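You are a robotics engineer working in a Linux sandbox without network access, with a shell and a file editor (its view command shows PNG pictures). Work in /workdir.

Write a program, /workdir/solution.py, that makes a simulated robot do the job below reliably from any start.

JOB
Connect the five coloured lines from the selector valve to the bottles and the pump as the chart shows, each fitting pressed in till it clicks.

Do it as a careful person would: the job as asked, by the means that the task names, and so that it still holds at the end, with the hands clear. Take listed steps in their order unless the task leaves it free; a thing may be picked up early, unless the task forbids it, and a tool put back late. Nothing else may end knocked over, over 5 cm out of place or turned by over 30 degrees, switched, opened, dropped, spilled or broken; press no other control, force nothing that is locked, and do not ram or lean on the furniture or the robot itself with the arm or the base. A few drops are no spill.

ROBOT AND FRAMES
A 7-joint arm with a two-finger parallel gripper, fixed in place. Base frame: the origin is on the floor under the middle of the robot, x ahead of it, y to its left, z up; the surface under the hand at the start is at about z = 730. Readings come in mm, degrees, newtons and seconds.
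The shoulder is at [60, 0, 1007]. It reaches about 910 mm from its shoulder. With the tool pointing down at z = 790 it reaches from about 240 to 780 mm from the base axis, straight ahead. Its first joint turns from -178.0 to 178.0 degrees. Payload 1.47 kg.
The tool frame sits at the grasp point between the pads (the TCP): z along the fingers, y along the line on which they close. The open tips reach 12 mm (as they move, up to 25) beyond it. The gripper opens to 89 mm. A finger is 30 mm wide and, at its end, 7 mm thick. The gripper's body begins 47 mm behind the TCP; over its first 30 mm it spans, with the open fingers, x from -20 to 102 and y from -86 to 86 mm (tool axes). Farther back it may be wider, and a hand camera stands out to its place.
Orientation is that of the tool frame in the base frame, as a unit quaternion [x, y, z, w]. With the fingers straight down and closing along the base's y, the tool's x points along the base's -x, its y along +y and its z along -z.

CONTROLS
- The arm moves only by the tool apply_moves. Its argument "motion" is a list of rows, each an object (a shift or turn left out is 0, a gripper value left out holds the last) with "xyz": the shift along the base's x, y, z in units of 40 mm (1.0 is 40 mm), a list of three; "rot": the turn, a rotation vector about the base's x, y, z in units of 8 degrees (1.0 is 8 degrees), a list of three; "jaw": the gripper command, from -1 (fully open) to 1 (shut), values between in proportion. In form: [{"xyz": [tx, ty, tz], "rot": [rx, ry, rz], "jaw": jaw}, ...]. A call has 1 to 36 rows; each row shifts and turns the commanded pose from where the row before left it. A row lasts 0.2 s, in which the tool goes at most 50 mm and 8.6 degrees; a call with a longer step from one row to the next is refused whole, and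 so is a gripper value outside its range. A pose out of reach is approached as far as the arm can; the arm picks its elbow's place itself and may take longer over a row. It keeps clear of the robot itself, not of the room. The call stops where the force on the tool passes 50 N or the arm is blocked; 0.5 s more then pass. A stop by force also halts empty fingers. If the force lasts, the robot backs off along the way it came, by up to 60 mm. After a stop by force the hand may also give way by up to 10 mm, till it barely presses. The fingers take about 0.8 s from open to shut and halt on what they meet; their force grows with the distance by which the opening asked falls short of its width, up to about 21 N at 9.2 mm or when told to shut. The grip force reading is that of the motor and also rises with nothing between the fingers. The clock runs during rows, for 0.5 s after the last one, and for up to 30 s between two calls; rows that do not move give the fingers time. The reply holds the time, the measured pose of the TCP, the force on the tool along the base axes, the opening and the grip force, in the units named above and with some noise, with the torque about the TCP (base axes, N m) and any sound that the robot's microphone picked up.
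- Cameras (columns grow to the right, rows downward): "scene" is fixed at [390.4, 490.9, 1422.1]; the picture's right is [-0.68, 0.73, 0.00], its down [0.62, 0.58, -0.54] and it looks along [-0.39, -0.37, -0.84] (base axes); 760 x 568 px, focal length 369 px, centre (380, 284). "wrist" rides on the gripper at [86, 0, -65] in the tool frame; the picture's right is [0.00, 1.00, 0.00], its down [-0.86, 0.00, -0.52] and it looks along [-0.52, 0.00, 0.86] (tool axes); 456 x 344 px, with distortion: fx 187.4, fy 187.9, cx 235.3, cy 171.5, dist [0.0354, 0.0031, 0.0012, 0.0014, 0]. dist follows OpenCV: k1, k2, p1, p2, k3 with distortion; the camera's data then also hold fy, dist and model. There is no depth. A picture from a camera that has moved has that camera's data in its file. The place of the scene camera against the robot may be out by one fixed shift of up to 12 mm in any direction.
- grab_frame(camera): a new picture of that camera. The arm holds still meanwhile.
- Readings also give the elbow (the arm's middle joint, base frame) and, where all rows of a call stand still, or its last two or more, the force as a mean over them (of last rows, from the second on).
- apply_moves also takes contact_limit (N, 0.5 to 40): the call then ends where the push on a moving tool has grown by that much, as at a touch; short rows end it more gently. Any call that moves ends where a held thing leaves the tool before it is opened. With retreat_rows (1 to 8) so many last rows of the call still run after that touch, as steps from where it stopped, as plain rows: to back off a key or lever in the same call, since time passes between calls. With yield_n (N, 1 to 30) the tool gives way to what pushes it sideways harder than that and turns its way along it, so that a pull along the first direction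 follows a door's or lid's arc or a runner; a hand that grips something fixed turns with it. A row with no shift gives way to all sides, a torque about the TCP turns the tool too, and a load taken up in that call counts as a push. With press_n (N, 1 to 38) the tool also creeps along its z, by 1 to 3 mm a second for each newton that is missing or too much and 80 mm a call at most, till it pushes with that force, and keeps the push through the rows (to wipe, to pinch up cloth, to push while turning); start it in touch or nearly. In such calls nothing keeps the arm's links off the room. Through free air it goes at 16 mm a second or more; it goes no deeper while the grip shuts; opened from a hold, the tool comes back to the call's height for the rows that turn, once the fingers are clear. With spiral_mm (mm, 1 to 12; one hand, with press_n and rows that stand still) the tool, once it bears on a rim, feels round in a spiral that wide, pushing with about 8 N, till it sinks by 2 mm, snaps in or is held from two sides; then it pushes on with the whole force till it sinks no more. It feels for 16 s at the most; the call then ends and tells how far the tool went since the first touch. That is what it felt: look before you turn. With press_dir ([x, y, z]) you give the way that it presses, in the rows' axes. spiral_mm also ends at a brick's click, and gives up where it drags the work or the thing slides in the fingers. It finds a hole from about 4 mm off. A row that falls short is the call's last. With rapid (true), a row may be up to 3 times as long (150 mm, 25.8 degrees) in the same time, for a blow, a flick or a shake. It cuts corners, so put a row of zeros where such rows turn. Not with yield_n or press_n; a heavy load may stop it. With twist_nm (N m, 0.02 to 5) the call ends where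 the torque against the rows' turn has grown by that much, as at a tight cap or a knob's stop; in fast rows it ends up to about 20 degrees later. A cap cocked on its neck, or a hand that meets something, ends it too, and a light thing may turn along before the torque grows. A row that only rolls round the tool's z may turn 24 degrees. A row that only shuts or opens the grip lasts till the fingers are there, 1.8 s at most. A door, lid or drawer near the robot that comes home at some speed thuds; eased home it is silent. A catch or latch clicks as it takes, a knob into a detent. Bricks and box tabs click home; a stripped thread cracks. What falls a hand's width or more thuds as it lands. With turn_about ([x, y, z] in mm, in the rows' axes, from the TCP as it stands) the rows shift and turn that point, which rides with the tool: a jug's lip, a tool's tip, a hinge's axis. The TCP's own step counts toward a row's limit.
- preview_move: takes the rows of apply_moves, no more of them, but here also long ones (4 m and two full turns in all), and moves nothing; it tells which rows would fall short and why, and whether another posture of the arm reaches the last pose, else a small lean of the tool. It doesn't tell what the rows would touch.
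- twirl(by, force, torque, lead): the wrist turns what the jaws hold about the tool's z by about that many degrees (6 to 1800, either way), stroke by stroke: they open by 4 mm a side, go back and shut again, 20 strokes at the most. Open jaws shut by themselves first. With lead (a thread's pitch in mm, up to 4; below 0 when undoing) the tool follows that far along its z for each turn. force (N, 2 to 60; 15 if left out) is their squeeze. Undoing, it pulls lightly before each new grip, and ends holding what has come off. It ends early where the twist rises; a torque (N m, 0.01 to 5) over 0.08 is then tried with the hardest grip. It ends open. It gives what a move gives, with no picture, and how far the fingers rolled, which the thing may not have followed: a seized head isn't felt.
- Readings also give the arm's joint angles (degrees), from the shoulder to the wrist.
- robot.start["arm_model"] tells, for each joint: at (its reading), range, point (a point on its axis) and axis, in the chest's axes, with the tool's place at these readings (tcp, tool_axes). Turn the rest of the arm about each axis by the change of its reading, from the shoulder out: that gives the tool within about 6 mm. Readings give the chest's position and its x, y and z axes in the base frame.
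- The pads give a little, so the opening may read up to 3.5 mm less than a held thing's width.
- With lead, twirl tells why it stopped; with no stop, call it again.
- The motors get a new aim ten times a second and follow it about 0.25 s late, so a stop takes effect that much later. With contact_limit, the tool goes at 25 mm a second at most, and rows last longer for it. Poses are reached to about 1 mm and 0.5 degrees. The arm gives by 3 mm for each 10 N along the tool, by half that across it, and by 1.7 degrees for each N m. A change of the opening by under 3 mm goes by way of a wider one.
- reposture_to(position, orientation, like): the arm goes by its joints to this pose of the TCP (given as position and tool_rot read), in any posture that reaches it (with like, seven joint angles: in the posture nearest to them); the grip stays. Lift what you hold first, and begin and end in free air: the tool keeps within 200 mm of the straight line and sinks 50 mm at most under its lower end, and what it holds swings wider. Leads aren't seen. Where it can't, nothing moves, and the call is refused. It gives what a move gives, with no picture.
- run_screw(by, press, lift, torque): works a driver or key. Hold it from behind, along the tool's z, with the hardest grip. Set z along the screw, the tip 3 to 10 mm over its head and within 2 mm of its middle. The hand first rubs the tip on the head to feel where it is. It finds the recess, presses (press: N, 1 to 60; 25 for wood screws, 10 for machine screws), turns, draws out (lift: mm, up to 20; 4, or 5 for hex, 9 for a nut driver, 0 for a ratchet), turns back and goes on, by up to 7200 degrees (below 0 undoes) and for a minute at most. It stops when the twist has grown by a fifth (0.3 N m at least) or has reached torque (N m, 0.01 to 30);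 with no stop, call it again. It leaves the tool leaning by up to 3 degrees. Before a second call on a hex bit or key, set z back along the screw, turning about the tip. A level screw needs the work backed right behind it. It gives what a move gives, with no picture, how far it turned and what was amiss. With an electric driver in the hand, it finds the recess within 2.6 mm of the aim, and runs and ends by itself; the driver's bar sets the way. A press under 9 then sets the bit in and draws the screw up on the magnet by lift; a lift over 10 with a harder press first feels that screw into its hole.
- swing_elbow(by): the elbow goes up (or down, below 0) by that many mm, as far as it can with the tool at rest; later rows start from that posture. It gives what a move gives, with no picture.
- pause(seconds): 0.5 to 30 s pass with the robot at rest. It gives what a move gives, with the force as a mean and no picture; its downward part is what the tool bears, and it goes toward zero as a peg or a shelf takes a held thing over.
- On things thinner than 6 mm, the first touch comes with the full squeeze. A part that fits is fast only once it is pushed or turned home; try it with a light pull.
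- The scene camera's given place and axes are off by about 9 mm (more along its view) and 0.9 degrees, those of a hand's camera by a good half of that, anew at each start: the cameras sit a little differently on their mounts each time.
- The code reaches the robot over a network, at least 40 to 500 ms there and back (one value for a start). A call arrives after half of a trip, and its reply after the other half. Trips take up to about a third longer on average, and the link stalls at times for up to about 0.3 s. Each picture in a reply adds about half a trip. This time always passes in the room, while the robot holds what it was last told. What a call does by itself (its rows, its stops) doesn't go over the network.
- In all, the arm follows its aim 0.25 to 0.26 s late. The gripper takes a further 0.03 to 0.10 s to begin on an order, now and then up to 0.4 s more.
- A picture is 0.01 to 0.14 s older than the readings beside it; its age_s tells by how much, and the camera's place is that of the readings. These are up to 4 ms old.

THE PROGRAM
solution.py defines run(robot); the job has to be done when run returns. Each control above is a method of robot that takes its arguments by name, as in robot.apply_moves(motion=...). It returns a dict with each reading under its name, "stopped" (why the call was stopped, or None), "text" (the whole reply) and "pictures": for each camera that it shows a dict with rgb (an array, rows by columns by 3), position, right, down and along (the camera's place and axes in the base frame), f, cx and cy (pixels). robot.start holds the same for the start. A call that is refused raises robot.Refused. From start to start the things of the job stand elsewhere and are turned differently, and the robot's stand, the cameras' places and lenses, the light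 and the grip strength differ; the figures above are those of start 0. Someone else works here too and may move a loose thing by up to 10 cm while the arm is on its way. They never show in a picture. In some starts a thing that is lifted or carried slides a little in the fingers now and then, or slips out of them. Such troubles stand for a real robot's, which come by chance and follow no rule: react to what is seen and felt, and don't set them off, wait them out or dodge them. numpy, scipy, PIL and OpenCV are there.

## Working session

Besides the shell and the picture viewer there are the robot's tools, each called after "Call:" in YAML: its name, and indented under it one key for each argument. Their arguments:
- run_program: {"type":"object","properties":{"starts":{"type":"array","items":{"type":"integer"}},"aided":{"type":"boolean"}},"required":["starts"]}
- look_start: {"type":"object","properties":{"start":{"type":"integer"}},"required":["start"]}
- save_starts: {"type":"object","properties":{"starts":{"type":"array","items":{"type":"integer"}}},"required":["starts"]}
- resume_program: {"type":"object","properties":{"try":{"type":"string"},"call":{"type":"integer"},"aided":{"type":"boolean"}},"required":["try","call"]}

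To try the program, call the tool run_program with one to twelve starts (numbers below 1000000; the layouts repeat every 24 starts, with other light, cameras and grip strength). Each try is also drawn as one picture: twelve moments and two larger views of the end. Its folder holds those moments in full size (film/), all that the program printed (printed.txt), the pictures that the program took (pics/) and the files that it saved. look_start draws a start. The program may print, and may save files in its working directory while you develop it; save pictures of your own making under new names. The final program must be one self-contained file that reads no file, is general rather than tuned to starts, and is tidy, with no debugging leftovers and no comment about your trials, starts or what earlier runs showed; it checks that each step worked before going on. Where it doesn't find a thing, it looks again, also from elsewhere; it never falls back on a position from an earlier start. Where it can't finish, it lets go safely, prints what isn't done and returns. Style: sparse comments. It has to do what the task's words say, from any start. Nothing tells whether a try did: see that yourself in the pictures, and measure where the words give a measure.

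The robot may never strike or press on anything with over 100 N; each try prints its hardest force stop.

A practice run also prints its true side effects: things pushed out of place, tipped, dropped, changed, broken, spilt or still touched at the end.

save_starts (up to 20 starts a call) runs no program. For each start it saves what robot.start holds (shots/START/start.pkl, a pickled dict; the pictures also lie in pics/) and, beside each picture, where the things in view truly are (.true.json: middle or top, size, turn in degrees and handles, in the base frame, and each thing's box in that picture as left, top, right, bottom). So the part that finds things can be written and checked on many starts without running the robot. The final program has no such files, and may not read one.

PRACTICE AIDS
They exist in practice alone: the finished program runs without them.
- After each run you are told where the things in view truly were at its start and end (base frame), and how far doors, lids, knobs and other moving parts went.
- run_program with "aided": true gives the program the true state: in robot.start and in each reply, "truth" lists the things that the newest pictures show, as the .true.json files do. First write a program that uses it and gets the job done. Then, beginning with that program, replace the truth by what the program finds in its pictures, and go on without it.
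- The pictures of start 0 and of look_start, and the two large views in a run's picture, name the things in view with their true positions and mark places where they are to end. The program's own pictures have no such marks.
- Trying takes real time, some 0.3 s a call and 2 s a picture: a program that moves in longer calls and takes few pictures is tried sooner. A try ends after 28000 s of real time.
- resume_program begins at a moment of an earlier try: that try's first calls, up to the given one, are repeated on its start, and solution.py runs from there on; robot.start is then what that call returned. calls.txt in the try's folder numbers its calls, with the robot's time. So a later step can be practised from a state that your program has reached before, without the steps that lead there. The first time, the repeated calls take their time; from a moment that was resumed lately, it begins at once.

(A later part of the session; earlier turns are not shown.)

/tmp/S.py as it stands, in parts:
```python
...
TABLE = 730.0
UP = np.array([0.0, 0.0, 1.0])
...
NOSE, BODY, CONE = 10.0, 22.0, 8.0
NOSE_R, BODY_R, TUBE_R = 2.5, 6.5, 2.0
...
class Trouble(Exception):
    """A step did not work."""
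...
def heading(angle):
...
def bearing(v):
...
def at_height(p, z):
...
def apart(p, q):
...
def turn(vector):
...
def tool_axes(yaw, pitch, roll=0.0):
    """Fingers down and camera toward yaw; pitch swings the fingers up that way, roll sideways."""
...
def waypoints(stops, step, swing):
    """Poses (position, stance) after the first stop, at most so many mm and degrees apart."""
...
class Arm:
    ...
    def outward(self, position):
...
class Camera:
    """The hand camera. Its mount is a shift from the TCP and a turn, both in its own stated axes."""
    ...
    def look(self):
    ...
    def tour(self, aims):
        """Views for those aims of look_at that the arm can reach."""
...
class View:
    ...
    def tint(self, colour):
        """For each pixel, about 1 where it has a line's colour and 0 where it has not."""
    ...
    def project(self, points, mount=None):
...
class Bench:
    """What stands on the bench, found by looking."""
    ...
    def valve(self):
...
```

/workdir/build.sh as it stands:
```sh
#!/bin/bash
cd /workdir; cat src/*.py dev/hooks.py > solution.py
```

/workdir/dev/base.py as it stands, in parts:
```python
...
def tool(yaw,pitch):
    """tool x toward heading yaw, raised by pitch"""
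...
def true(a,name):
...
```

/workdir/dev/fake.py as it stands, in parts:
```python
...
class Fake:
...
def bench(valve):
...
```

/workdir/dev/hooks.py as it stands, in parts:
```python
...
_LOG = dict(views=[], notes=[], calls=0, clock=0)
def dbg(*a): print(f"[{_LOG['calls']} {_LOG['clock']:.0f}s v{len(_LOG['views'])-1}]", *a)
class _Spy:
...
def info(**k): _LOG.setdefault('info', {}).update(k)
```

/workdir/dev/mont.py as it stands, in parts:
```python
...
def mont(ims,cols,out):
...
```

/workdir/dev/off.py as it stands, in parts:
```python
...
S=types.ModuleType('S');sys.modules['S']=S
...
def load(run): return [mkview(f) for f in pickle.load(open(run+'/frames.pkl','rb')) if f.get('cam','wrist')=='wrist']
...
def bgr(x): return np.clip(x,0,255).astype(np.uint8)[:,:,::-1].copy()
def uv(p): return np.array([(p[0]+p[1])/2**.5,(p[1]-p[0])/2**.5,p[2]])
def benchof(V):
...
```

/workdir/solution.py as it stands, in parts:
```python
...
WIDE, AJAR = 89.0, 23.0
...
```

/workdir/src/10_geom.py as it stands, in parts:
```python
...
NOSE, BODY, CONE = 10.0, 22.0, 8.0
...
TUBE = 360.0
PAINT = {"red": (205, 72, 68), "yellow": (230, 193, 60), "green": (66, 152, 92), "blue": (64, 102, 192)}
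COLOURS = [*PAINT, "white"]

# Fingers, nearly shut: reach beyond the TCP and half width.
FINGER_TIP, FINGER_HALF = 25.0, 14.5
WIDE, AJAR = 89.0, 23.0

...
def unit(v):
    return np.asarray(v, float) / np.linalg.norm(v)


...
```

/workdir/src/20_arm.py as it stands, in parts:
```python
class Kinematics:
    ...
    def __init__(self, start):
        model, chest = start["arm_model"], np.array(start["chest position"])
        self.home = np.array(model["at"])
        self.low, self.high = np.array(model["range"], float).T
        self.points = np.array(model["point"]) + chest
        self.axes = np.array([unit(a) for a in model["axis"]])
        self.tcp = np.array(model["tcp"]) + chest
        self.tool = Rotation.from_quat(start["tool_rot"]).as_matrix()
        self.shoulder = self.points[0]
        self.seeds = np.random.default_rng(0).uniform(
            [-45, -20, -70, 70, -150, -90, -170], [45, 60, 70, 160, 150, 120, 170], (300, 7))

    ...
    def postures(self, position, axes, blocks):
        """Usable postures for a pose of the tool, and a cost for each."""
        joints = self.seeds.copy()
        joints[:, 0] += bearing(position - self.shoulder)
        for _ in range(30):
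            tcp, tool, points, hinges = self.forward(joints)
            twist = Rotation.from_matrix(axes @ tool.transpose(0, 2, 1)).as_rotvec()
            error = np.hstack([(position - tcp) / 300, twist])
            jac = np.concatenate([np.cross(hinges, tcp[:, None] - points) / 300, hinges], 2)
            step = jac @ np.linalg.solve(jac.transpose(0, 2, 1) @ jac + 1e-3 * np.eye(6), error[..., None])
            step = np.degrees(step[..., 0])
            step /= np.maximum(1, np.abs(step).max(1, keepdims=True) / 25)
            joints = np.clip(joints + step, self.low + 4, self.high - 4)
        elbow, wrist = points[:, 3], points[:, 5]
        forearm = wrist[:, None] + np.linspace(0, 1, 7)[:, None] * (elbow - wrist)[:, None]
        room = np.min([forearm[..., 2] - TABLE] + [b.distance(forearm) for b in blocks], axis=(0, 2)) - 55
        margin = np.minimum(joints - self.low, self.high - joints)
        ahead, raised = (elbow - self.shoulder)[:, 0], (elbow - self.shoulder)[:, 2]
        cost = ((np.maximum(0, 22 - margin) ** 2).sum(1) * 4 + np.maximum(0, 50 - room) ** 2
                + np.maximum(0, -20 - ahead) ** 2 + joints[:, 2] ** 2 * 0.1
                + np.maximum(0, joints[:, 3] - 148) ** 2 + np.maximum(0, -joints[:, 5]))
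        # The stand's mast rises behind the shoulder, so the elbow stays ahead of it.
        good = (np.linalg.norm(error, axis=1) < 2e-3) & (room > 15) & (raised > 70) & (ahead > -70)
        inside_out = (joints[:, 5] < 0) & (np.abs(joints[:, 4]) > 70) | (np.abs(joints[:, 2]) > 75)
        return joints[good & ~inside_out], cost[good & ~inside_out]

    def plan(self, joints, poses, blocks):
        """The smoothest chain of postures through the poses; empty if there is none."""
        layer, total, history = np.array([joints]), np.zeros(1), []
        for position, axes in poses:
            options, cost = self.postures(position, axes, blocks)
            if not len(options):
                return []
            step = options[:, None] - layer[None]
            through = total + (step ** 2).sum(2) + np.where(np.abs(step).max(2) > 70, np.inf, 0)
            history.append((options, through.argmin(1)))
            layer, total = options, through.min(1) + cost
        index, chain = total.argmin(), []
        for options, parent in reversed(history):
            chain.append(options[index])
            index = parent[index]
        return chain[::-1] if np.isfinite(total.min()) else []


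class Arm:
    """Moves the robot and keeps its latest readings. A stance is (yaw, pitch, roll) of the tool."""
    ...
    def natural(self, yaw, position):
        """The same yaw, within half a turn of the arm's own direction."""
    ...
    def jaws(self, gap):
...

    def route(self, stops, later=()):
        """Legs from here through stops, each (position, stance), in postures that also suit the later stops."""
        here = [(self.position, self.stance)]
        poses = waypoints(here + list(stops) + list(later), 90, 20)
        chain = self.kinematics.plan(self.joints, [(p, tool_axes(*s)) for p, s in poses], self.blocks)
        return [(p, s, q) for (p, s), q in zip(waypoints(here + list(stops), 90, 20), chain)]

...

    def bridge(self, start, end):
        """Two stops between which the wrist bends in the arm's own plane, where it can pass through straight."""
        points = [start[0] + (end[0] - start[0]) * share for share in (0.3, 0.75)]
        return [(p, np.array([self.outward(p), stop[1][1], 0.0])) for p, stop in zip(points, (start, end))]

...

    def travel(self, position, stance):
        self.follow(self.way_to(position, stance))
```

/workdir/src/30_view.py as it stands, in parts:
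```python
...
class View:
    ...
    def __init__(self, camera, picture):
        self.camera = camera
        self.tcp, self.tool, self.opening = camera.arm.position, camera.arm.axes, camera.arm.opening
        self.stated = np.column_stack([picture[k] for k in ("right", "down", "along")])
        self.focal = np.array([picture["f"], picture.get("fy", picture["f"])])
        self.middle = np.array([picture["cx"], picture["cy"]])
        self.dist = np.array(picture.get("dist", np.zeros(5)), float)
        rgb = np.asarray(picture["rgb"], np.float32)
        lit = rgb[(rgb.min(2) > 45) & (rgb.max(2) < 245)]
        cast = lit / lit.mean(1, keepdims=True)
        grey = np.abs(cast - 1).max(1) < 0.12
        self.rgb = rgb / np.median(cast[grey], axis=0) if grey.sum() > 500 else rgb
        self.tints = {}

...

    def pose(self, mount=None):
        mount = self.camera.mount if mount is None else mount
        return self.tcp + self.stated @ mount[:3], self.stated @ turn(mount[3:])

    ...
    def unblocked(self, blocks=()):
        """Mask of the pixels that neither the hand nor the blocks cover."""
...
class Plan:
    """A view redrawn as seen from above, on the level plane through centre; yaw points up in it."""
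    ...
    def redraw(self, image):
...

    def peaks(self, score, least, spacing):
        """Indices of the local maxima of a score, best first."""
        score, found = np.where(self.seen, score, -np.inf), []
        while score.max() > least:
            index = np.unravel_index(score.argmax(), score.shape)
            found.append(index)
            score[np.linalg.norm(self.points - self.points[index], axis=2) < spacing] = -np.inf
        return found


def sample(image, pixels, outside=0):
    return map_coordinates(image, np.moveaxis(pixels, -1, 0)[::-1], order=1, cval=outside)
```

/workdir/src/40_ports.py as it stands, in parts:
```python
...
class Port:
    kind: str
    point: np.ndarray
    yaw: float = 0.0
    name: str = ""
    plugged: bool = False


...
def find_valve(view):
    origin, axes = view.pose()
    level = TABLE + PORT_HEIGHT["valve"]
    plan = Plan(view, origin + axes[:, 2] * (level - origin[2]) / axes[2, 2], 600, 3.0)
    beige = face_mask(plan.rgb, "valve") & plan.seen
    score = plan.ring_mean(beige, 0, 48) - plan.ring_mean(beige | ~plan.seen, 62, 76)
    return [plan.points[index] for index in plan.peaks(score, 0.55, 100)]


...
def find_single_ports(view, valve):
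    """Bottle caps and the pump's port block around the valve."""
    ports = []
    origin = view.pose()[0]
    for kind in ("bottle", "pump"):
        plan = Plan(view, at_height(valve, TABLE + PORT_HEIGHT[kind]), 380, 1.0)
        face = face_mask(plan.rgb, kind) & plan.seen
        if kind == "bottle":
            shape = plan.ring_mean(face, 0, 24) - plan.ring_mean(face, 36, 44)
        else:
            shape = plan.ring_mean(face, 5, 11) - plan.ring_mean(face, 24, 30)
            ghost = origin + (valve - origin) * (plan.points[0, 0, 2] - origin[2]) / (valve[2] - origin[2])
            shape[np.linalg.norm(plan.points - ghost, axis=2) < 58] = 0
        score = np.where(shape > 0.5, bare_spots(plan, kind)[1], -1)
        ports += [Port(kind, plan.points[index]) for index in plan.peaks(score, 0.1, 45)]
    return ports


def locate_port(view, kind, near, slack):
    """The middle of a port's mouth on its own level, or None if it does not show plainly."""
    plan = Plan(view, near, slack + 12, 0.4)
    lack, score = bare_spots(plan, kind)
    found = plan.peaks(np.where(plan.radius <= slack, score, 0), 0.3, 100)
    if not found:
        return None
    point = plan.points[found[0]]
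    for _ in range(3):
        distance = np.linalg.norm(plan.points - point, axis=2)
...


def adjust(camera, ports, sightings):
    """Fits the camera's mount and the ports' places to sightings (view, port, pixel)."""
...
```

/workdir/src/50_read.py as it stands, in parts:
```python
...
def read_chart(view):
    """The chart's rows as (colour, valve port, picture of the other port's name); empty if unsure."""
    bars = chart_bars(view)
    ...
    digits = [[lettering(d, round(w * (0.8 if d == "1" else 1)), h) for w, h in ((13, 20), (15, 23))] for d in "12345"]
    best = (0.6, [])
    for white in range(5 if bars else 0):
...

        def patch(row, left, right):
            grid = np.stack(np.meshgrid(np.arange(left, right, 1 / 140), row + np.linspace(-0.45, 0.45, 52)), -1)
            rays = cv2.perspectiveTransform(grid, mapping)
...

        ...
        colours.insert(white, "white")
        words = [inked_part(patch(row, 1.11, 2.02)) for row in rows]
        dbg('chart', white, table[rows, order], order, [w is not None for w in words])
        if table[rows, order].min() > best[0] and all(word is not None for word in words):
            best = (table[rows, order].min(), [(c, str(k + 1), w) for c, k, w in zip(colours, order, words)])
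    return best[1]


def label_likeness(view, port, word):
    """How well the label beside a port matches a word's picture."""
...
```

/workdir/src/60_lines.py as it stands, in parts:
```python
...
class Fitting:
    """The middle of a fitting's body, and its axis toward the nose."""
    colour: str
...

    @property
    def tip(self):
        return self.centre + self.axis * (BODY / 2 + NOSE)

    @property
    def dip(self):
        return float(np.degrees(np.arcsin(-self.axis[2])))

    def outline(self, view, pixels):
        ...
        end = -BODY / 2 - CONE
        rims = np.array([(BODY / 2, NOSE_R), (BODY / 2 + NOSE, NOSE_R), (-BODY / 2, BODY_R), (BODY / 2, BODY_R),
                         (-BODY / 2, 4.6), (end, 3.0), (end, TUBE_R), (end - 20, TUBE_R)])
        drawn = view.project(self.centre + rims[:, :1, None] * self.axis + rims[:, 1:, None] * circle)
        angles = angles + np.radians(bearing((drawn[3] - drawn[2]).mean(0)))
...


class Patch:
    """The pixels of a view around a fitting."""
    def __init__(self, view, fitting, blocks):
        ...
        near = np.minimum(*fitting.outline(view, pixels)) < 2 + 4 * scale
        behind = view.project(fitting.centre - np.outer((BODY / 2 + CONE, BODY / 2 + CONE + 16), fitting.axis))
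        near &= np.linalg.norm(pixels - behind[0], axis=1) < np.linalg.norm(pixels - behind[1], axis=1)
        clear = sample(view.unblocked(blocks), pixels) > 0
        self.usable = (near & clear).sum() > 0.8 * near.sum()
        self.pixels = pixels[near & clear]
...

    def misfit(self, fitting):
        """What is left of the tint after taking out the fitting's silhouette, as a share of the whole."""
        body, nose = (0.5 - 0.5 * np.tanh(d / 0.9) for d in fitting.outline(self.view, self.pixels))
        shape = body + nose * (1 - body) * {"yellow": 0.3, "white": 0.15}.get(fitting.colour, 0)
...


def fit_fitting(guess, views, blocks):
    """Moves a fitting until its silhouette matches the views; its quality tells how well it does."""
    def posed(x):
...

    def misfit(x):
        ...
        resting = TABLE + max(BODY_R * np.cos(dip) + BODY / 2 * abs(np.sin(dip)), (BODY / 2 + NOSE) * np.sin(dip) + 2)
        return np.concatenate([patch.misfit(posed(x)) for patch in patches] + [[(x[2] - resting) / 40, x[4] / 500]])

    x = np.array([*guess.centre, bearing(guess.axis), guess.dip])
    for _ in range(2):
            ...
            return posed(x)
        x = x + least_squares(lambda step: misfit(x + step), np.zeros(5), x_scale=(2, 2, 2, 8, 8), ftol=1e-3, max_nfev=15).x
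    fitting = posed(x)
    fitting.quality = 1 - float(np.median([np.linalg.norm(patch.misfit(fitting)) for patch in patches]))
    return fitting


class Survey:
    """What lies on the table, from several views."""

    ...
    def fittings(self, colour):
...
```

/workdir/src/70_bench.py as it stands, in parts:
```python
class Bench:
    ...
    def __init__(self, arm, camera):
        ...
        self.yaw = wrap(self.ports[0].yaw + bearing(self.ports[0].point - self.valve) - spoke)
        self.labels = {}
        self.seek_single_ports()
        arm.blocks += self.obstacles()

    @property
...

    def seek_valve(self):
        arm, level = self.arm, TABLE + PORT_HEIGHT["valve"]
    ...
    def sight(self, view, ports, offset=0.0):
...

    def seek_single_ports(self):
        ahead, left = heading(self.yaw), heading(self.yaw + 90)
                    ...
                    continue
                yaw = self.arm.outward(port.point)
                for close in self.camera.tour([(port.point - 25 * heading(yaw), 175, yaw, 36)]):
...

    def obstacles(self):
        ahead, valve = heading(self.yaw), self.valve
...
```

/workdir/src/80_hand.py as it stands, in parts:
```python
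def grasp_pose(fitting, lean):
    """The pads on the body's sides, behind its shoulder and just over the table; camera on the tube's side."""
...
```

View /workdir/v/m.png

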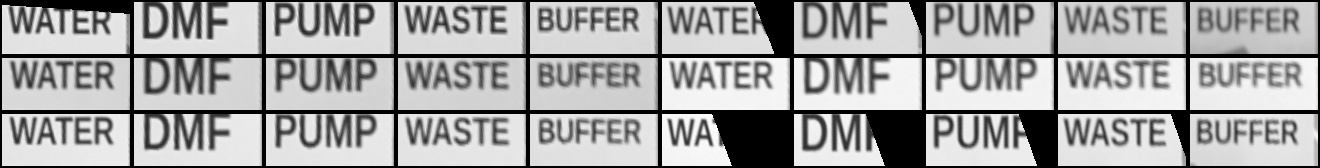

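```bash
cd /workdir && python3 - <<'E'
p='src/50_read.py';s=open(p).read()
s=s.replace("np.linspace(-0.45, 0.45, 52)","np.linspace(-0.55, 0.3, 49)").replace("patch(row, 1.11, 2.02)","patch(row, 1.12, 1.96)")
s=s.replace("best = (0.6, [])","best = (0.68, [])")
s=s.replace("        dbg('chart', white, table[rows, order], order, [w is not None for w in words])\n","")
s=s.replace("    return best[1]\n\n\ndef label","    dbg('chart', best[0], [r[:2] for r in best[1]])\n    return best[1]\n\n\ndef label")
open(p,'w').write(s)

p='src/40_ports.py';s=open(p).read()
s=s.replace('''    name: str = ""
    plugged''','''    name: str = ""
    colour: str = ""
    plugged''')
open(p,'w').write(s)

p='src/70_bench.py';s=open(p).read()
s=s.replace('''        self.labels = {}
        self.seek_single_ports()
        arm.blocks += self.obstacles()
''','''        self.seek_single_ports(self.seek_chart())
        self.blocks = self.obstacles()
        arm.blocks = list(self.blocks)
''')
s=s.replace('''    def seek_valve(self):''','''    def place(self, ahead, left, height=0.0):
        """A point given from the valve's foot, along the bench's axes."""
        return at_height(self.valve + ahead * heading(self.yaw) + left * heading(self.yaw + 90), TABLE + height)

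    def seek_valve(self):''')
a=s.index("    def seek_single_ports(self):");b=s.index("    def obstacles")
s=s[:a]+'''    def seek_chart(self):
        """Gives each valve port its colour; returns, for each colour, a picture of its other port's name."""
        aims = [(self.place(290, left, 150), far, pitch) for left, far, pitch in
                ((-40, 430, 88), (-140, 440, 80), (80, 440, 80), (-40, 360, 85), (-260, 440, 80), (220, 440, 80))]
        for view in self.camera.tour((point, far, self.arm.outward(point), pitch) for point, far, pitch in aims):
            rows = read_chart(view)
            if rows:
                for port in self.valve_ports:
                    port.colour = next(colour for colour, number, _ in rows if number == port.name)
                return {colour: word for colour, _, word in rows}
        raise Trouble("the chart could not be read")

    def seek_single_ports(self, words):
        spots = ((-110, 0), (-110, -170), (-110, 170), (-220, -100), (-220, 100), (-30, 0))
        for view in self.camera.tour((self.place(*spot, 60), 370, self.yaw, 31) for spot in spots):
            self.sight(view, self.ports)
            for port in sorted(find_single_ports(view, self.valve), key=lambda p: p.point @ heading(self.yaw + 90)):
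                if min(apart(port.point, known.point) for known in self.ports) > 30:
                    self.inspect(port, view, words)
            if len(self.ports) == 2 * len(words):
                scatter = adjust(self.camera, self.ports, self.sightings)
                dbg('calib', len(self.sightings), round(scatter, 3), self.camera.mount - self.camera.nominal, self.valve, round(apart(self.valve, self.ports[0].point), 2))
                dbg([(p.colour, ((p.point - self.valve) @ turn(self.yaw * UP)).round(1).tolist()) for p in self.ports[5:]])
                return
        raise Trouble("the bottles and the pump were not all found")

    def inspect(self, port, view, words):
        """Measures a port from close by, and keeps it if the chart names its label."""
        yaw, first = self.arm.outward(port.point), view.project(port.point)
        for close in self.camera.tour([(port.point - 25 * heading(yaw), 175, yaw, 31)]):
            point = locate_port(close, port.kind, port.point, 12)
            if point is None:
                dbg('false port', port)
                return
            port.point, port.yaw, port.name = point, self.yaw, port.kind
            match, port.colour = max((label_likeness(close, port, word), colour) for colour, word in words.items())
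            dbg('label', port.kind, port.colour, round(match, 2))
            if match > 0.76 and sum(known.colour == port.colour for known in self.ports) < 2:
                self.ports.append(port)
                self.sight(view, [port])
                self.sight(close, self.ports)

'''.replace("yaw, first = self.arm.outward(port.point), view.project(port.point)","yaw = self.arm.outward(port.point)")+s[b:]
open(p,'w').write(s)

p='src/60_lines.py';s=open(p).read()
s=s.replace('''    def misfit(self, fitting):''','''    def misfit(self, fitting, blur):''').replace("np.tanh(d / 0.9)","np.tanh(d / blur)")
s=s.replace('''        return np.concatenate([patch.misfit(posed(x)) for patch in patches] + [[(x[2] - resting) / 40, x[4] / 500]])

    x = np.array([*guess.centre, bearing(guess.axis), guess.dip])''','''        prior = [(x[2] - resting) / 30, x[4] / 300, (x[5] - 1) / 10]
        return np.concatenate([patch.misfit(posed(x), x[5]) for patch in patches] + [prior])

    x = np.array([*guess.centre, bearing(guess.axis), guess.dip, 1.0])''')
s=s.replace("np.zeros(5), x_scale=(2, 2, 2, 8, 8)","np.zeros(6), x_scale=(2, 2, 2, 8, 8, 0.2)").replace("patch.misfit(fitting))","patch.misfit(fitting, x[5]))")
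s=s.replace("    return fitting\n","    fitting.blur = x[5]\n    return fitting\n")
open(p,'w').write(s)
E
cat > dev/t.py <<'E'
from off import *
ims=[]
for r in sys.argv[1:]:
    V=load(r); b=benchof(V); blocks=b.obstacles()
    for k,v in enumerate(V):
        if v.f['info'].get('step')!='pre': continue
        c=v.f['info']['colour']; vs=[w for w in V[k-3:k] if w.f['info']['step']=='overview']+[v]
        ts=[t for t in v.f['truth'] if t['name']==c+' fitting' and S.apart(t['centre'],v.tcp)<40]
        if not ts or len(ims)>=72 or k in(24,34,49,57,64) and r[-1]!='9': continue
        t=ts[0]; g=S.Fitting(c,np.array(t['centre'],float),-S.heading(S.bearing(v.tool[:,0])))
        f=S.fit_fitting(S.fit_fitting(g,vs,blocks),vs,blocks); d=f.centre+f.axis-t['centre']; a=S.heading(S.bearing(f.axis))
        print(r[5:],k,c,np.round([f.quality,f.blur,d@a,d@np.cross(S.UP,a),d[2],(S.bearing(a)-t['yaw'])%180-90,f.dip,90-t['tilt']],2))
        for w in (min(vs[:-1],key=lambda w:S.apart(w.tcp,f.centre)),v):
            P=S.Patch(w,f,blocks); x,y=w.project(f.centre).astype(int)
            res=np.full(w.rgb.shape[:2],60.); res[P.pixels[:,1],P.pixels[:,0]]=128+250*P.misfit(f,f.blur)*np.linalg.norm(P.values)
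            for im in (w.rgb,np.dstack([w.tint(c)*210]*3),np.dstack([res]*3)):
                ims.append(cv2.resize(bgr(np.pad(im,((22,22),(22,22),(0,0)))[y:y+44,x:x+44]),(132,132),interpolation=0))
mont(ims,12,'v/m.png')
E
python3 dev/t.py runs/014_start{2,3,9}
```

```text
014_start2 17 red [ 0.84  1.36 -0.41 -0.18  1.56 -0.3   8.03  0.  ]
014_start2 42 yellow [ 0.84  1.16 -0.53  0.52  0.37 -9.09 25.17 22.  ]
014_start2 72 green [ 0.79  1.2  -1.12  0.2   0.94  0.95  0.    0.  ]
014_start3 17 red [ 0.85  1.53  0.73  0.68  1.42 -0.06  8.33  0.  ]
014_start3 42 yellow [ 0.83  1.51 -0.97 -0.03  1.88 -0.92  3.05  0.  ]
014_start3 72 green [  0.82   1.5   -0.57   0.51   1.12 -30.84  21.18  18.  ]
014_start9 22 red [ 0.9   1.36 -0.81  0.16  1.87 -0.38  9.83  0.  ]
014_start9 29 red [ 0.88  1.43  0.08 -0.25  0.85  2.38  6.83  5.  ]
014_start9 36 white [ 0.83  0.61  0.14  0.22  1.4  -0.22  5.67  0.  ]
014_start9 43 white [  0.62   0.89   0.69   0.62   1.52 -23.15  12.55  11.  ]
014_start9 49 yellow [ 0.84  1.31  0.44 -0.01  0.4   0.43  2.9   0.  ]
014_start9 57 yellow [ 0.86  1.4   0.01  0.38  0.49 -1.06  1.68  0.  ]
```

View /workdir/v/m.png

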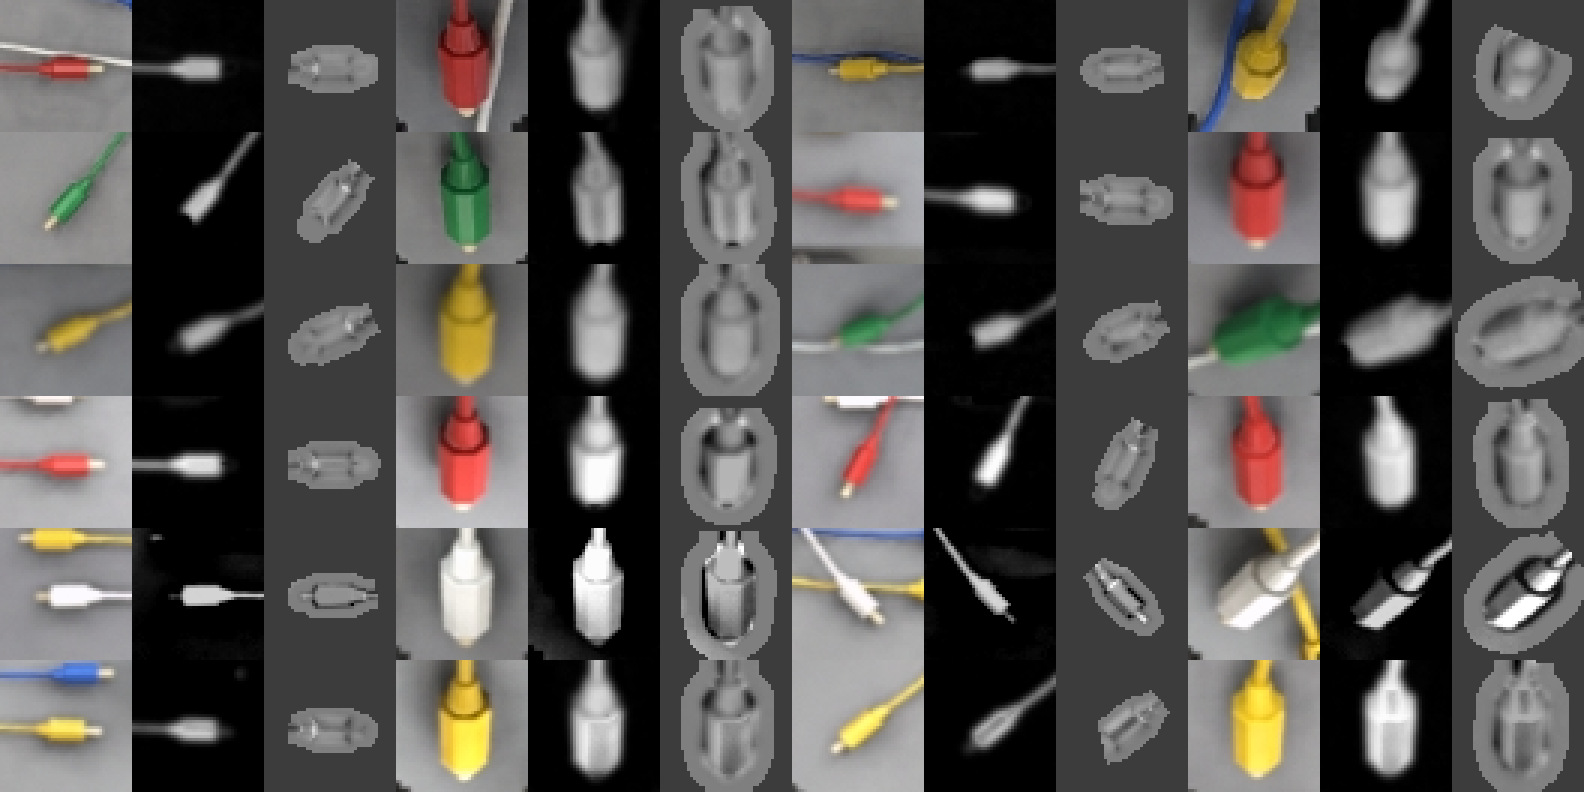

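```bash
cd /workdir && python3 - <<'E'
p='src/60_lines.py';s=open(p).read()
s=s.replace('''(-BODY / 2, BODY_R), (BODY / 2, BODY_R),
                         (-BODY / 2, 4.6), (end, 3.0),''','''(-BODY / 2, PP[0]), (BODY / 2, PP[0]),
                         (-BODY / 2, PP[1]), (end, PP[2]),''').replace("(x[2] - resting) / 30, x[4] / 300","(x[2] - resting - PP[3]) / PP[4], x[4] / PP[5]")
open(p,'w').write(s)
E
cat > dev/t.py <<'E'
from off import *
cases=[]
for r in sys.argv[1:]:
    V=load(r); b=benchof(V); blocks=b.obstacles()
    for k,v in enumerate(V):
        if v.f['info'].get('step')!='pre': continue
        c=v.f['info']['colour']; vs=[w for w in V[k-3:k] if w.f['info']['step']=='overview']+[v]
        ts=[t for t in v.f['truth'] if t['name']==c+' fitting' and S.apart(t['centre'],v.tcp)<40]
        if ts: cases.append((ts[0],c,vs,blocks))
for PP in ((6.5,4.6,3,0,30,300),(6,5.2,3.2,0,30,300),(6,5.2,3.2,.8,30,300),(5.8,5.2,3.2,.8,30,300),(5.8,4.8,3.6,.8,30,300),(5.8,5.6,2.8,.8,30,300),(5.8,5.2,3.2,.8,15,150)):
    S.PP=PP;R=[]
    for t,c,vs,blocks in cases:
        g=S.Fitting(c,np.array(t['centre'],float),-S.heading(S.bearing(vs[-1].tool[:,0])))
        f=S.fit_fitting(g,vs,blocks); d=f.centre+f.axis-t['centre']; a=S.heading(S.bearing(f.axis))
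        R.append([f.quality,f.blur,d@a,d@np.cross(S.UP,a),d[2],f.dip-90+t['tilt']])
    print(PP,len(R),np.median(R,0),np.std(R,0))
E
python3 dev/t.py runs/014_start{2,3,7,9,16,19}
```

```text
(6.5, 4.6, 3, 0, 30, 300) 32 [ 0.84  1.34 -0.02  0.17  1.1   3.06] [0.07 0.25 1.01 0.45 0.72 3.  ]
(6, 5.2, 3.2, 0, 30, 300) 32 [0.84 1.41 0.04 0.23 1.35 2.61] [0.06 0.28 0.86 0.47 0.68 3.17]
(6, 5.2, 3.2, 0.8, 30, 300) 32 [ 0.84  1.41 -0.04  0.23  1.49  2.64] [0.06 0.29 0.76 0.47 0.66 3.06]
(5.8, 5.2, 3.2, 0.8, 30, 300) 32 [ 0.84  1.48 -0.04  0.22  1.64  2.12] [0.05 0.3  0.76 0.48 0.69 3.24]
(5.8, 4.8, 3.6, 0.8, 30, 300) 32 [0.83 1.47 0.04 0.22 1.61 3.22] [0.05 0.29 0.75 0.48 0.74 3.59]
(5.8, 5.6, 2.8, 0.8, 30, 300) 32 [0.83 1.46 0.01 0.22 1.53 0.89] [0.05 0.29 0.77 0.48 0.65 2.91]
(5.8, 5.2, 3.2, 0.8, 15, 150) 32 [ 0.84  1.46 -0.09  0.24  1.61  1.31] [0.06 0.3  0.84 0.48 1.06 3.9 ]
```

```bash
cd /workdir && python3 - <<'E'
p='src/60_lines.py';s=open(p).read()
s=s.replace("PP[0]","6.0").replace("PP[1]","5.5").replace("PP[2]","2.9").replace("(x[2] - resting - PP[3]) / PP[4], x[4] / PP[5]","(x[2] - resting) / 30, x[4] / 300")
s=s.replace('''        drawn = view.project(self.centre + rims''','''        # The underside is in shadow, so the colour shows a little high.
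        drawn = view.project(self.centre + UP + rims''')
s=s.replace("    fitting.blur = x[5]\n","")
s=s.replace('''    @property
    def dip(self):''','''    @property
    def tail(self):
        return self.centre - self.axis * (BODY / 2 + CONE)

    @property
    def dip(self):''')
s=s.replace("behind = view.project(fitting.centre - np.outer((BODY / 2 + CONE, BODY / 2 + CONE + 16), fitting.axis))","behind = view.project(fitting.tail - np.outer((0, 16), fitting.axis))")
s=s.replace("self.usable = (near & clear).sum() > 0.8 * near.sum()","self.usable = (near & clear).sum() > max(0.8 * near.sum(), 60)")
s=s[:s.index("class Survey")]+'''def trace_tube(views, colour, start, direction, length):
    """Follows a tube through the views; returns points on it, and how plainly each of them shows."""
    bends = np.array([np.zeros(3)] + [size * heading(a) for size in (0.12, 0.3) for a in range(0, 360, 45)])
    paths, ways, total = np.array([[[*start, 1.0]]]), direction[None], np.zeros(1)
    for _ in range(int(length / STRIDE)):
        side = unit(np.cross(ways, (0.02, 0.01, 1.0)))
        ways = unit(ways[:, None] + bends[:, :1] * side[:, None] + bends[:, 1:2] * np.cross(ways, side)[:, None])
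        points = paths[:, -1:, :3] + STRIDE * ways
        plain = np.mean([np.log(0.06 + sample(view.ridges(colour), view.project(points), UNSEEN)) for view in views], 0)
        total = (total[:, None] + plain - 3 * (bends ** 2).sum(1) - 0.2 * (points[..., 2] < TABLE)).ravel()
        steps = np.dstack([points, np.exp(plain) - 0.06]).reshape(-1, 4)
        order = np.argsort(-total)[:600]
        keep = order[np.sort(np.unique((steps[order, :3] // 1.5) @ (1e8, 1e4, 1), return_index=True)[1])[:100]]
        paths = np.concatenate([paths[keep // len(bends)], steps[keep, None]], 1)
        ways, total = ways.reshape(-1, 3)[keep], total[keep]
    return paths[0, 1:, :3], paths[0, 1:, 3]


class Survey:
    """The fittings that lie on the table and their tubes, from several views."""

    def __init__(self, views, centre, blocks, free_ends):
        self.views, self.blocks = views, blocks
        self.plans = [Plan(view, at_height(centre, TABLE + BODY_R), 420, 1.6, blocks=blocks) for view in views]
        self.fittings, self.tubes = {}, {}
        for colour, count in free_ends.items():
            guesses = self.guesses(colour)
            found = [fit_fitting(guess, views, blocks) for guess in guesses[:count + 1]]
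            self.fittings[colour] = []
            for fitting in sorted(found, key=lambda f: -f.quality):
                if fitting.quality > 0.55 and all(apart(fitting.centre, f.centre) > 12 for f in self.fittings[colour]):
                    self.fittings[colour].append(fitting)
            self.rejected = found
            ends = self.fittings[colour] = self.fittings[colour][:count]
            traces = [trace_tube(views, colour, end.tail, -end.axis, TUBE / max(len(ends), 1)) for end in ends or guesses[:1]]
            self.tubes[colour] = np.vstack([np.zeros((0, 3))] + [plain_part(*trace) for trace in traces])

    def guesses(self, colour):
        """Thick places of that colour with a tube leading off, the likeliest first."""
        plan, seen = self.plans[0], np.array([plan.seen for plan in self.plans])
        layers = np.sqrt([plan.redraw(view.tint(colour)) for plan, view in zip(self.plans, self.views)])
        tint = ((layers * seen).sum(0) / seen.sum(0).clip(1, None)).astype(np.float32) ** 2
        offsets = plan.points[:41, :41] - plan.points[20, 20]
        yaws, scores = range(0, 180, 15), []
        for yaw in yaws:
            along, across = np.abs(offsets @ heading(yaw)), np.abs(offsets @ heading(yaw + 90))
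            body = (along < 12) & (across < 6)
            around = (along < 24) & (across < 13) & ~body
            scores.append(cv2.filter2D(tint, -1, body / body.sum() - 1.5 * around / around.sum()))
        scores, guesses = np.dstack(scores), []
        for index in peaks(plan.points, scores.max(2), 0.1, 24, 14):
            centre, along = plan.points[index], heading(yaws[scores[index].argmax()])
            plain = [np.percentile(trace_tube(self.views, colour, centre + 16 * way, way, 66)[1][2:], 35) for way in (-along, along)]
            if max(plain) > 0.17:
                axis = along if plain[0] > plain[1] else -along
                guesses.append(Fitting(colour, centre + 2 * axis, axis, scores[index].max()))
                guesses[-1].plain = max(plain), min(plain)
        return guesses


def plain_part(points, plain):
    """A traced tube up to where it fades."""
    return points[:np.argmax(np.cumsum(np.append(0, np.minimum(plain, 0.3) - 0.15)))]


'''
open(p,'w').write(s)
p='src/10_geom.py';s=open(p).read()
s=s.replace("return np.asarray(v, float) / np.linalg.norm(v)","return v / np.linalg.norm(v, axis=-1, keepdims=True)")
s=s.replace('''COLOURS = [*PAINT, "white"]
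''','''COLOURS = [*PAINT, "white"]

# Tracing a tube: the step, and what a hidden stretch counts for.
STRIDE, UNSEEN = 6.0, 0.12
''')
open(p,'w').write(s)
p='src/30_view.py';s=open(p).read()
s=s.replace('''    def pose(self, mount=None):
''','''    def ridges(self, colour):
        """The thin parts of a tint."""
        if colour not in self.thin:
            tint = cv2.GaussianBlur(self.tint(colour), (0, 0), 0.8)
            broad = cv2.morphologyEx(tint, cv2.MORPH_OPEN, np.ones((11, 11), np.uint8))
            self.thin[colour] = np.where(self.unblocked() > 0, tint - broad + UNSEEN * broad, UNSEEN)
        return self.thin[colour]

    def pose(self, mount=None):
''').replace("self.tints = {}","self.tints, self.thin = {}, {}")
a=s.index("    def peaks(");b=s.index("def sample(")
s=s[:a]+'''
def peaks(points, score, least, spacing, most=8):
    """Indices of the local maxima of a score over a grid of points, best first."""
    score, found = score.copy(), []
    while score.max() > least and len(found) < most:
        index = np.unravel_index(score.argmax(), score.shape)
        found.append(index)
        cv2.circle(score, index[::-1], round(spacing / apart(points[0, 0], points[0, 1])), least - 1, -1)
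    return found


'''+s[b:]
open(p,'w').write(s)
p='src/40_ports.py';s=open(p).read()
s=s.replace("plan.peaks(score, 0.55, 100)","peaks(plan.points, score * plan.seen, 0.55, 100)").replace("plan.peaks(score, 0.1, 45)","peaks(plan.points, score * plan.seen, 0.1, 45)").replace("plan.peaks(np.where(plan.radius <= slack, score, 0), 0.3, 100)","peaks(plan.points, score * plan.seen * (plan.radius <= slack), 0.3, 100)")
open(p,'w').write(s)
E
sed -i 's/def peaks(points, score, least, spacing, most=8)/def peaks(score, least, spacing, most=8)/; s/ over a grid of points, best first/, best first, so many cells apart/; s|round(spacing / apart(points\[0, 0\], points\[0, 1\]))|spacing|' src/30_view.py
sed -i 's/peaks(plan.points, score \* plan.seen, 0.55, 100)/peaks(score * plan.seen, 0.55, 33)/; s/peaks(plan.points, score \* plan.seen, 0.1, 45)/peaks(score * plan.seen, 0.1, 45)/; s/peaks(plan.points, score \* plan.seen \* (plan.radius <= slack), 0.3, 100)/peaks(score * plan.seen * (plan.radius <= slack), 0.3, 100)/' src/40_ports.py
sed -i 's/peaks(plan.points, scores.max(2), 0.1, 24, 14)/peaks(scores.max(2), 0.1, 15, 14)/' src/60_lines.py
cat > dev/tv.py <<'E'
from off import *
import itertools,time
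rows=[];n=0
for r in sys.argv[1:]:
    V=load(r); b=benchof(V); blocks=b.obstacles()
    for key,g in itertools.groupby(V,lambda v:(v.f['info'].get('step'),v.f['info'].get('port'),v.f['info'].get('round'))):
        if key[0]!='overview':continue
        vs=list(g); t0=time.time()
        T=list({(t['name'],tuple(np.array(t['centre'])//6)):t for v in vs for t in v.f['truth']}.values())
        free={c:2-len({tuple(np.round(np.array(t['centre'][:2])/20)) for t in T if t['name']==c+' fitting' and t['centre'][2]>790}) for c in S.COLOURS}
        sv=S.Survey(vs,b.place(-130,0),blocks,{c:k for c,k in free.items() if k>0})
        for c,fs in sv.fittings.items():
            ts=[t for t in T if t['name']==c+' fitting' and t['centre'][2]<790]
            for t in ts:
                m=[f for f in fs if S.apart(f.centre,t['centre'])<8]
                if not m: print(r[5:],V.index(vs[0]),'MISS',c,b.uv(t['centre']),t['tilt']);continue
                f=m[0]; d=f.centre+f.axis-t['centre']; a=S.heading(S.bearing(f.axis))
                row=[S.COLOURS.index(c),len(sv.tubes[c]),f.quality,d@a,d@np.cross(S.UP,a),d[2],f.dip-90+t['tilt']]
                rows.append(row)
                if (f.quality<.62 or abs(row[3])>2.5 or abs(row[6])>12 or row[1]<50) and n<25: n+=1;print(r[5:],V.index(vs[0]),c,b.uv(t['centre']),np.round(row[1:],2))
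            for f in fs:
                if all(S.apart(f.centre,t['centre'])>=8 for t in ts): print(r[5:],V.index(vs[0]),'FALSE',c,b.uv(f.centre),round(f.quality,2))
print('time',time.time()-t0)
R=np.array(rows)
for k,c in enumerate(S.COLOURS): X=R[R[:,0]==k][:,1:]; print(c,len(X),'med',np.median(X,0),'sd',X.std(0),'min',X.min(0)[:2])
E
time python3 dev/tv.py runs/014_start{2,3,9}
```

```text
014_start2 14 blue [-145.5  172.6    6. ] [40.    0.86 -0.86  0.26  0.43  6.74]
014_start2 14 blue [-199.4 -223.8    6. ] [40.    0.85 -1.1   0.33  0.58  7.13]
014_start2 14 MISS white [-241.2 -242.7    6. ] 90
014_start2 21 blue [-145.5  172.6    6. ] [60.    0.78 -5.65  0.83  2.56 14.82]
014_start2 28 blue [-145.5  172.6    6. ] [40.    0.88 -1.06  0.19  0.94  8.22]
014_start2 28 blue [-199.4 -223.8    6. ] [40.    0.87 -1.3   0.39  1.    7.64]
014_start2 39 green [ -96.7 -191.2    6. ] [ 60.     0.78  -1.65  -0.92   0.9  -12.21]
014_start2 39 white [-240.4 -234.9    6. ] [60.    0.76 -0.8   0.9   3.3  20.02]
014_start2 46 white [-240.4 -234.9    6. ] [60.    0.74 -0.77  0.96  2.25 15.06]
014_start2 54 green [-84.5 209.    6. ] [45.    0.84 -0.65 -0.05  0.05  4.67]
014_start2 54 green [ -96.6 -189.8    6. ] [45.    0.84 -0.62 -0.04 -0.3   3.34]
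014_start2 54 white [-240.4 -234.9    6. ] [60.    0.73 -0.12  0.82  1.7  15.85]
014_start2 61 white [-240.4 -234.9    6. ] [60.    0.74 -0.71  0.89  2.83 16.08]
014_start3 14 MISS green [-65.7 222.9   6. ] 90
014_start3 14 green [ -88.8 -175.9    6. ] [30.    0.83 -0.24  0.13  0.85  3.73]
014_start3 14 FALSE green [131.8 -92.7   6.5] 0.93
014_start3 21 MISS green [-65.7 222.9   6. ] 90
014_start3 28 green [-65.7 222.9   6. ] [30.    0.84 -1.05 -0.41  0.25  3.95]
014_start3 28 MISS green [ -88.8 -175.9    6. ] 90
014_start3 28 FALSE green [196.4 -95.   11.3] 0.88
014_start3 39 green [ -88.8 -175.9    6. ] [60.    0.64 -4.57  1.13  4.68 -9.94]
014_start3 46 MISS green [-65.7 222.9   6. ] 90
014_start3 46 green [ -88.8 -175.9    6. ] [30.    0.85 -0.33  0.06  1.    2.62]
014_start3 46 FALSE green [143.5 -36.    8.1] 0.97
014_start3 54 green [-65.7 222.9   6. ] [39.    0.84 -0.92 -0.5   0.12  4.36]
014_start3 54 green [ -88.8 -175.9    6. ] [39.    0.83 -0.55  0.2   1.05  2.51]
014_start9 19 white [-203.5 -185.8    6. ] [60.    0.75  0.49  0.2   3.55 14.17]
014_start9 33 white [-203.5 -185.8    6. ] [60.    0.77  0.75  0.07  3.1  12.36]
014_start9 46 MISS white [73.6 -6.4  6. ] 90
014_start9 46 FALSE white [-335.9  -50.1   11.2] 0.69
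014_start9 54 MISS blue [-129.2 -181.1    6. ] 90
014_start9 54 MISS white [73.6 -6.4  6. ] 90
014_start9 54 FALSE white [-339.8  -51.3    9.1] 0.64
time 2.6320302486419678
red 9 med [60.    0.88 -0.24 -0.02  0.58  6.36] sd [0.   0.02 0.42 0.37 0.42 3.98] min [60.    0.86]
yellow 29 med [60.    0.87 -0.56 -0.22  0.72  7.31] sd [1.35 0.02 0.38 0.33 0.54 3.77] min [53.    0.82]
green 42 med [60.    0.84 -0.67 -0.08  0.31  2.62] sd [9.01 0.04 0.71 0.34 0.79 3.68] min [30.    0.64]
blue 37 med [60.    0.87 -1.06  0.01  0.92  8.04] sd [6.37 0.02 0.86 0.3  0.7  3.68] min [40.    0.78]
white 42 med [60.    0.75  0.29  0.07  1.43  4.68] sd [1.49 0.05 0.57 0.39 0.88 4.98] min [53.    0.69]
real	1m6.784s
user	1m6.539s
sys	0m0.711s
```

```bash
cd /workdir && python3 - <<'E'
p='src/60_lines.py';s=open(p).read()
a=s.index("    x = np.array([*guess.centre");b=s.index("def trace_tube")
s=s[:a]+'''    x = np.array([*guess.centre, bearing(guess.axis), guess.dip, 1.3])
    for last in (False, False, True):
        patches = [patch for patch in (Patch(view, posed(x), blocks) for view in views) if patch.usable]
        if last or not patches:
            break
        x = x + least_squares(lambda step: misfit(x + step), np.zeros(6), x_scale=(2, 2, 2, 8, 8, 0.2), ftol=1e-3, max_nfev=12).x
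    fitting = posed(x)
    fitting.quality = 1 - float(np.median([np.linalg.norm(patch.misfit(fitting, x[5])) for patch in patches] or [1]))
    return fitting


'''+s[b:]
s=s.replace("(x[5] - 1) / 10","(x[5] - 1.2) / 6")
open(p,'w').write(s)

p='src/20_arm.py';s=open(p).read()
s=s.replace("[-45, -20, -70, 70, -150, -90, -170], [45, 60, 70, 160, 150, 120, 170], (300, 7))","[-30, -20, -35, 70, -100, -90, -170], [30, 60, 35, 160, 100, 110, 170], (120, 7))")
s=s.replace("for _ in range(30):","for _ in range(22):").replace("np.abs(joints[:, 2]) > 75","np.abs(joints[:, 2]) > 40").replace("joints[:, 2] ** 2 * 0.1","joints[:, 2] ** 2 * 0.2")
s=s.replace('''        """The smoothest chain of postures through the poses; empty if there is none."""
        layer, total, history = np.array([joints]), np.zeros(1), []''','''        """The smoothest chain of postures from one of these through the poses; empty if there is none."""
        layer, total, history = np.array(starts), np.zeros(len(starts)), []''').replace("def plan(self, joints, poses, blocks)","def plan(self, starts, poses, blocks)")
s=s.replace("            if not len(options):\n","            if not len(options) or not np.isfinite(total).any():\n").replace("max(2) > 70","max(2) > 50")
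s=s.replace("self.kinematics.plan(self.joints,","self.kinematics.plan([self.joints],")
a=s.index("    def bridge(");b=s.index("    def travel")
s=s[:a]+'''    def bridges(self, start, end):
        """Stops to put between two others, so that the wrist passes through straight in the arm's own plane."""
        yield []
        for steepest, shares in itertools.product((90, 58), ((0.3, 0.75), (0.02, 0.5), (0.5, 0.98))):
            points = [start[0] + (end[0] - start[0]) * share for share in shares]
            yield [(p, np.array([self.outward(p), min(stop[1][1], steepest), 0.0])) for p, stop in zip(points, (start, end))]

    def way_to(self, position, stance, later=()):
        """Legs that take the hand there, over everything on the bench."""
        goal = (position, np.array([self.natural(stance[0], position), stance[1], stance[2]]))
        if not self.postures(*goal).size:
            return []
        up, over = [(at_height(p, max(p[2], TABLE + 190)), s) for p, s in ((self.position, self.stance), goal)]
        rise = [up] if up[0][2] > self.position[2] + 5 else []
        sink = [over, goal] if over[0][2] > position[2] else [goal]
        return next(filter(None, (self.route(rise + bridge + sink, later) for bridge in self.bridges(up, over))), [])

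'''+s[b:]
s=s.replace('''    def route(self''','''    def postures(self, position, stance):
        return self.kinematics.postures(position, tool_axes(*stance), self.blocks)[0]

    def can_pass(self, stops):
        poses = [(p, tool_axes(*s)) for p, s in waypoints(stops, 90, 20)]
        return bool(self.kinematics.plan(self.postures(*stops[0]), poses, self.blocks))

    def route(self''')
open(p,'w').write(s)
E
cp src/90_run.py dev/old_run.py; cp src/80_hand.py dev/old_hand.py
cat > src/90_run.py <<'E'
def run(robot):
    arm = Arm(robot)
    camera = Camera(arm)
    b = Bench(arm, camera)
    info(step='overview', ports=[(p.kind, p.point, p.name) for p in b.ports], yaw=b.yaw)
    arm.jaws(AJAR)
    views = list(camera.tour((b.place(u, v), far, b.yaw, pitch) for u, v, far, pitch in ((-225, 150, 360, 20), (-215, 0, 385, 5), (-225, -150, 360, 20))))
    survey = Survey(views, b.place(-130, 0), b.blocks, dict.fromkeys(COLOURS, 2))
    dbg({c: [round(f.quality, 2) for f in fs] for c, fs in survey.fittings.items()})
    for colour in ("white", COLOURS[int(b.valve[0]) % 2]):
        f = survey.fittings[colour][-1]
        position, stance = grasp_pose(f, 16)
        info(step='over', colour=colour)
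        arm.travel(at_height(position + 60 * f.axis, TABLE + 190), stance * (1, 0, 0)); camera.look()
        info(step='pre', colour=colour)
        arm.travel(position + 35 * UP, stance); camera.look()
E
python3 - <<'E'
p='/workdir/dev/hooks.py';s=open(p).read()
s=s.replace('''def dbg(*a): print(f"[{_LOG['calls']} {_LOG['clock']:.0f}s v{len(_LOG['views'])-1}]", *a)''','''_OUT = open('dbg.txt', 'w')
def dbg(*a): print(f"[{_LOG['calls']} {_LOG['clock']:.0f}s v{len(_LOG['views'])-1}]", *a, file=_OUT, flush=True)''')
open(p,'w').write(s)
E
./build.sh; cat > dev/t.py <<'E'
from fake import *
import time
for s in range(0,24,2):
    T=json.load(open(glob.glob(f'shots/{s}/pics/*scene*.true.json')[0])); T=T if isinstance(T,list) else T['things']
    c=np.mean([t['centre'] for t in T if 'fitting' in t['name']],0); b=bench(c+170*S.heading(45))
    arm=S.Arm(Fake(s)); cam=S.Camera(arm); cam.look=lambda:1; t0=time.time()
    o=arm.outward(b.valve); ok=[]
    aims=[(b.valve,215,o,31)]+[(b.valve,f,o+w,p) for f,w,p in ((235, 75, 12), (330, 0, 25), (235, -85, 12), (240, 0, 68))]
    p=b.place(290,-40,150); aims+=[(p,430,arm.outward(p),88),(b.place(-110,0,60),370,45,31)]
    aims+=[(q.point-25*S.heading(arm.outward(q.point)),175,arm.outward(q.point),31) for q in b.ports[5:]]
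    aims+=[(b.place(u, v), far, b.yaw, pitch) for u, v, far, pitch in ((-225, 150, 360, 20), (-215, 0, 385, 5), (-225, -150, 360, 20))]
    print(s,round(S.apart(b.valve,arm.kinematics.shoulder)),round(o),[len(list(cam.tour([a]))) for a in aims],len(arm.robot.log),round(time.time()-t0,1))
E
python3 dev/t.py
```

```text
0 634 74 [1, 1, 1, 1, 1, 1, 1, 1, 1, 1, 1, 1, 1, 1, 1] 69 1.2
2 619 64 [1, 1, 1, 1, 1, 1, 1, 1, 1, 1, 1, 1, 1, 1, 1] 66 1.1
4 680 72 [1, 1, 1, 1, 1, 1, 1, 1, 1, 1, 1, 1, 1, 1, 1] 65 1.1
6 651 78 [1, 1, 1, 1, 1, 1, 1, 1, 1, 1, 1, 1, 1, 1, 1] 69 1.2
8 670 72 [1, 1, 1, 1, 1, 1, 1, 1, 1, 1, 1, 1, 1, 1, 1] 69 1.1
10 672 58 [1, 1, 1, 1, 1, 1, 1, 1, 1, 1, 1, 1, 1, 1, 1] 66 1.1
12 634 77 [1, 1, 1, 1, 1, 1, 1, 1, 1, 1, 1, 1, 1, 1, 1] 69 1.2
14 606 70 [1, 1, 1, 1, 1, 1, 1, 1, 1, 1, 1, 1, 1, 1, 1] 69 1.2
16 581 65 [1, 1, 1, 1, 1, 1, 1, 1, 1, 1, 1, 1, 1, 1, 1] 69 1.1
18 661 72 [1, 1, 1, 1, 1, 1, 1, 1, 1, 1, 1, 1, 1, 1, 1] 69 1.1
20 641 68 [1, 1, 1, 1, 1, 1, 1, 1, 1, 1, 1, 1, 1, 1, 1] 65 1.1
22 679 73 [1, 1, 1, 1, 1, 1, 1, 1, 1, 1, 1, 1, 1, 1, 1] 65 1.0
```

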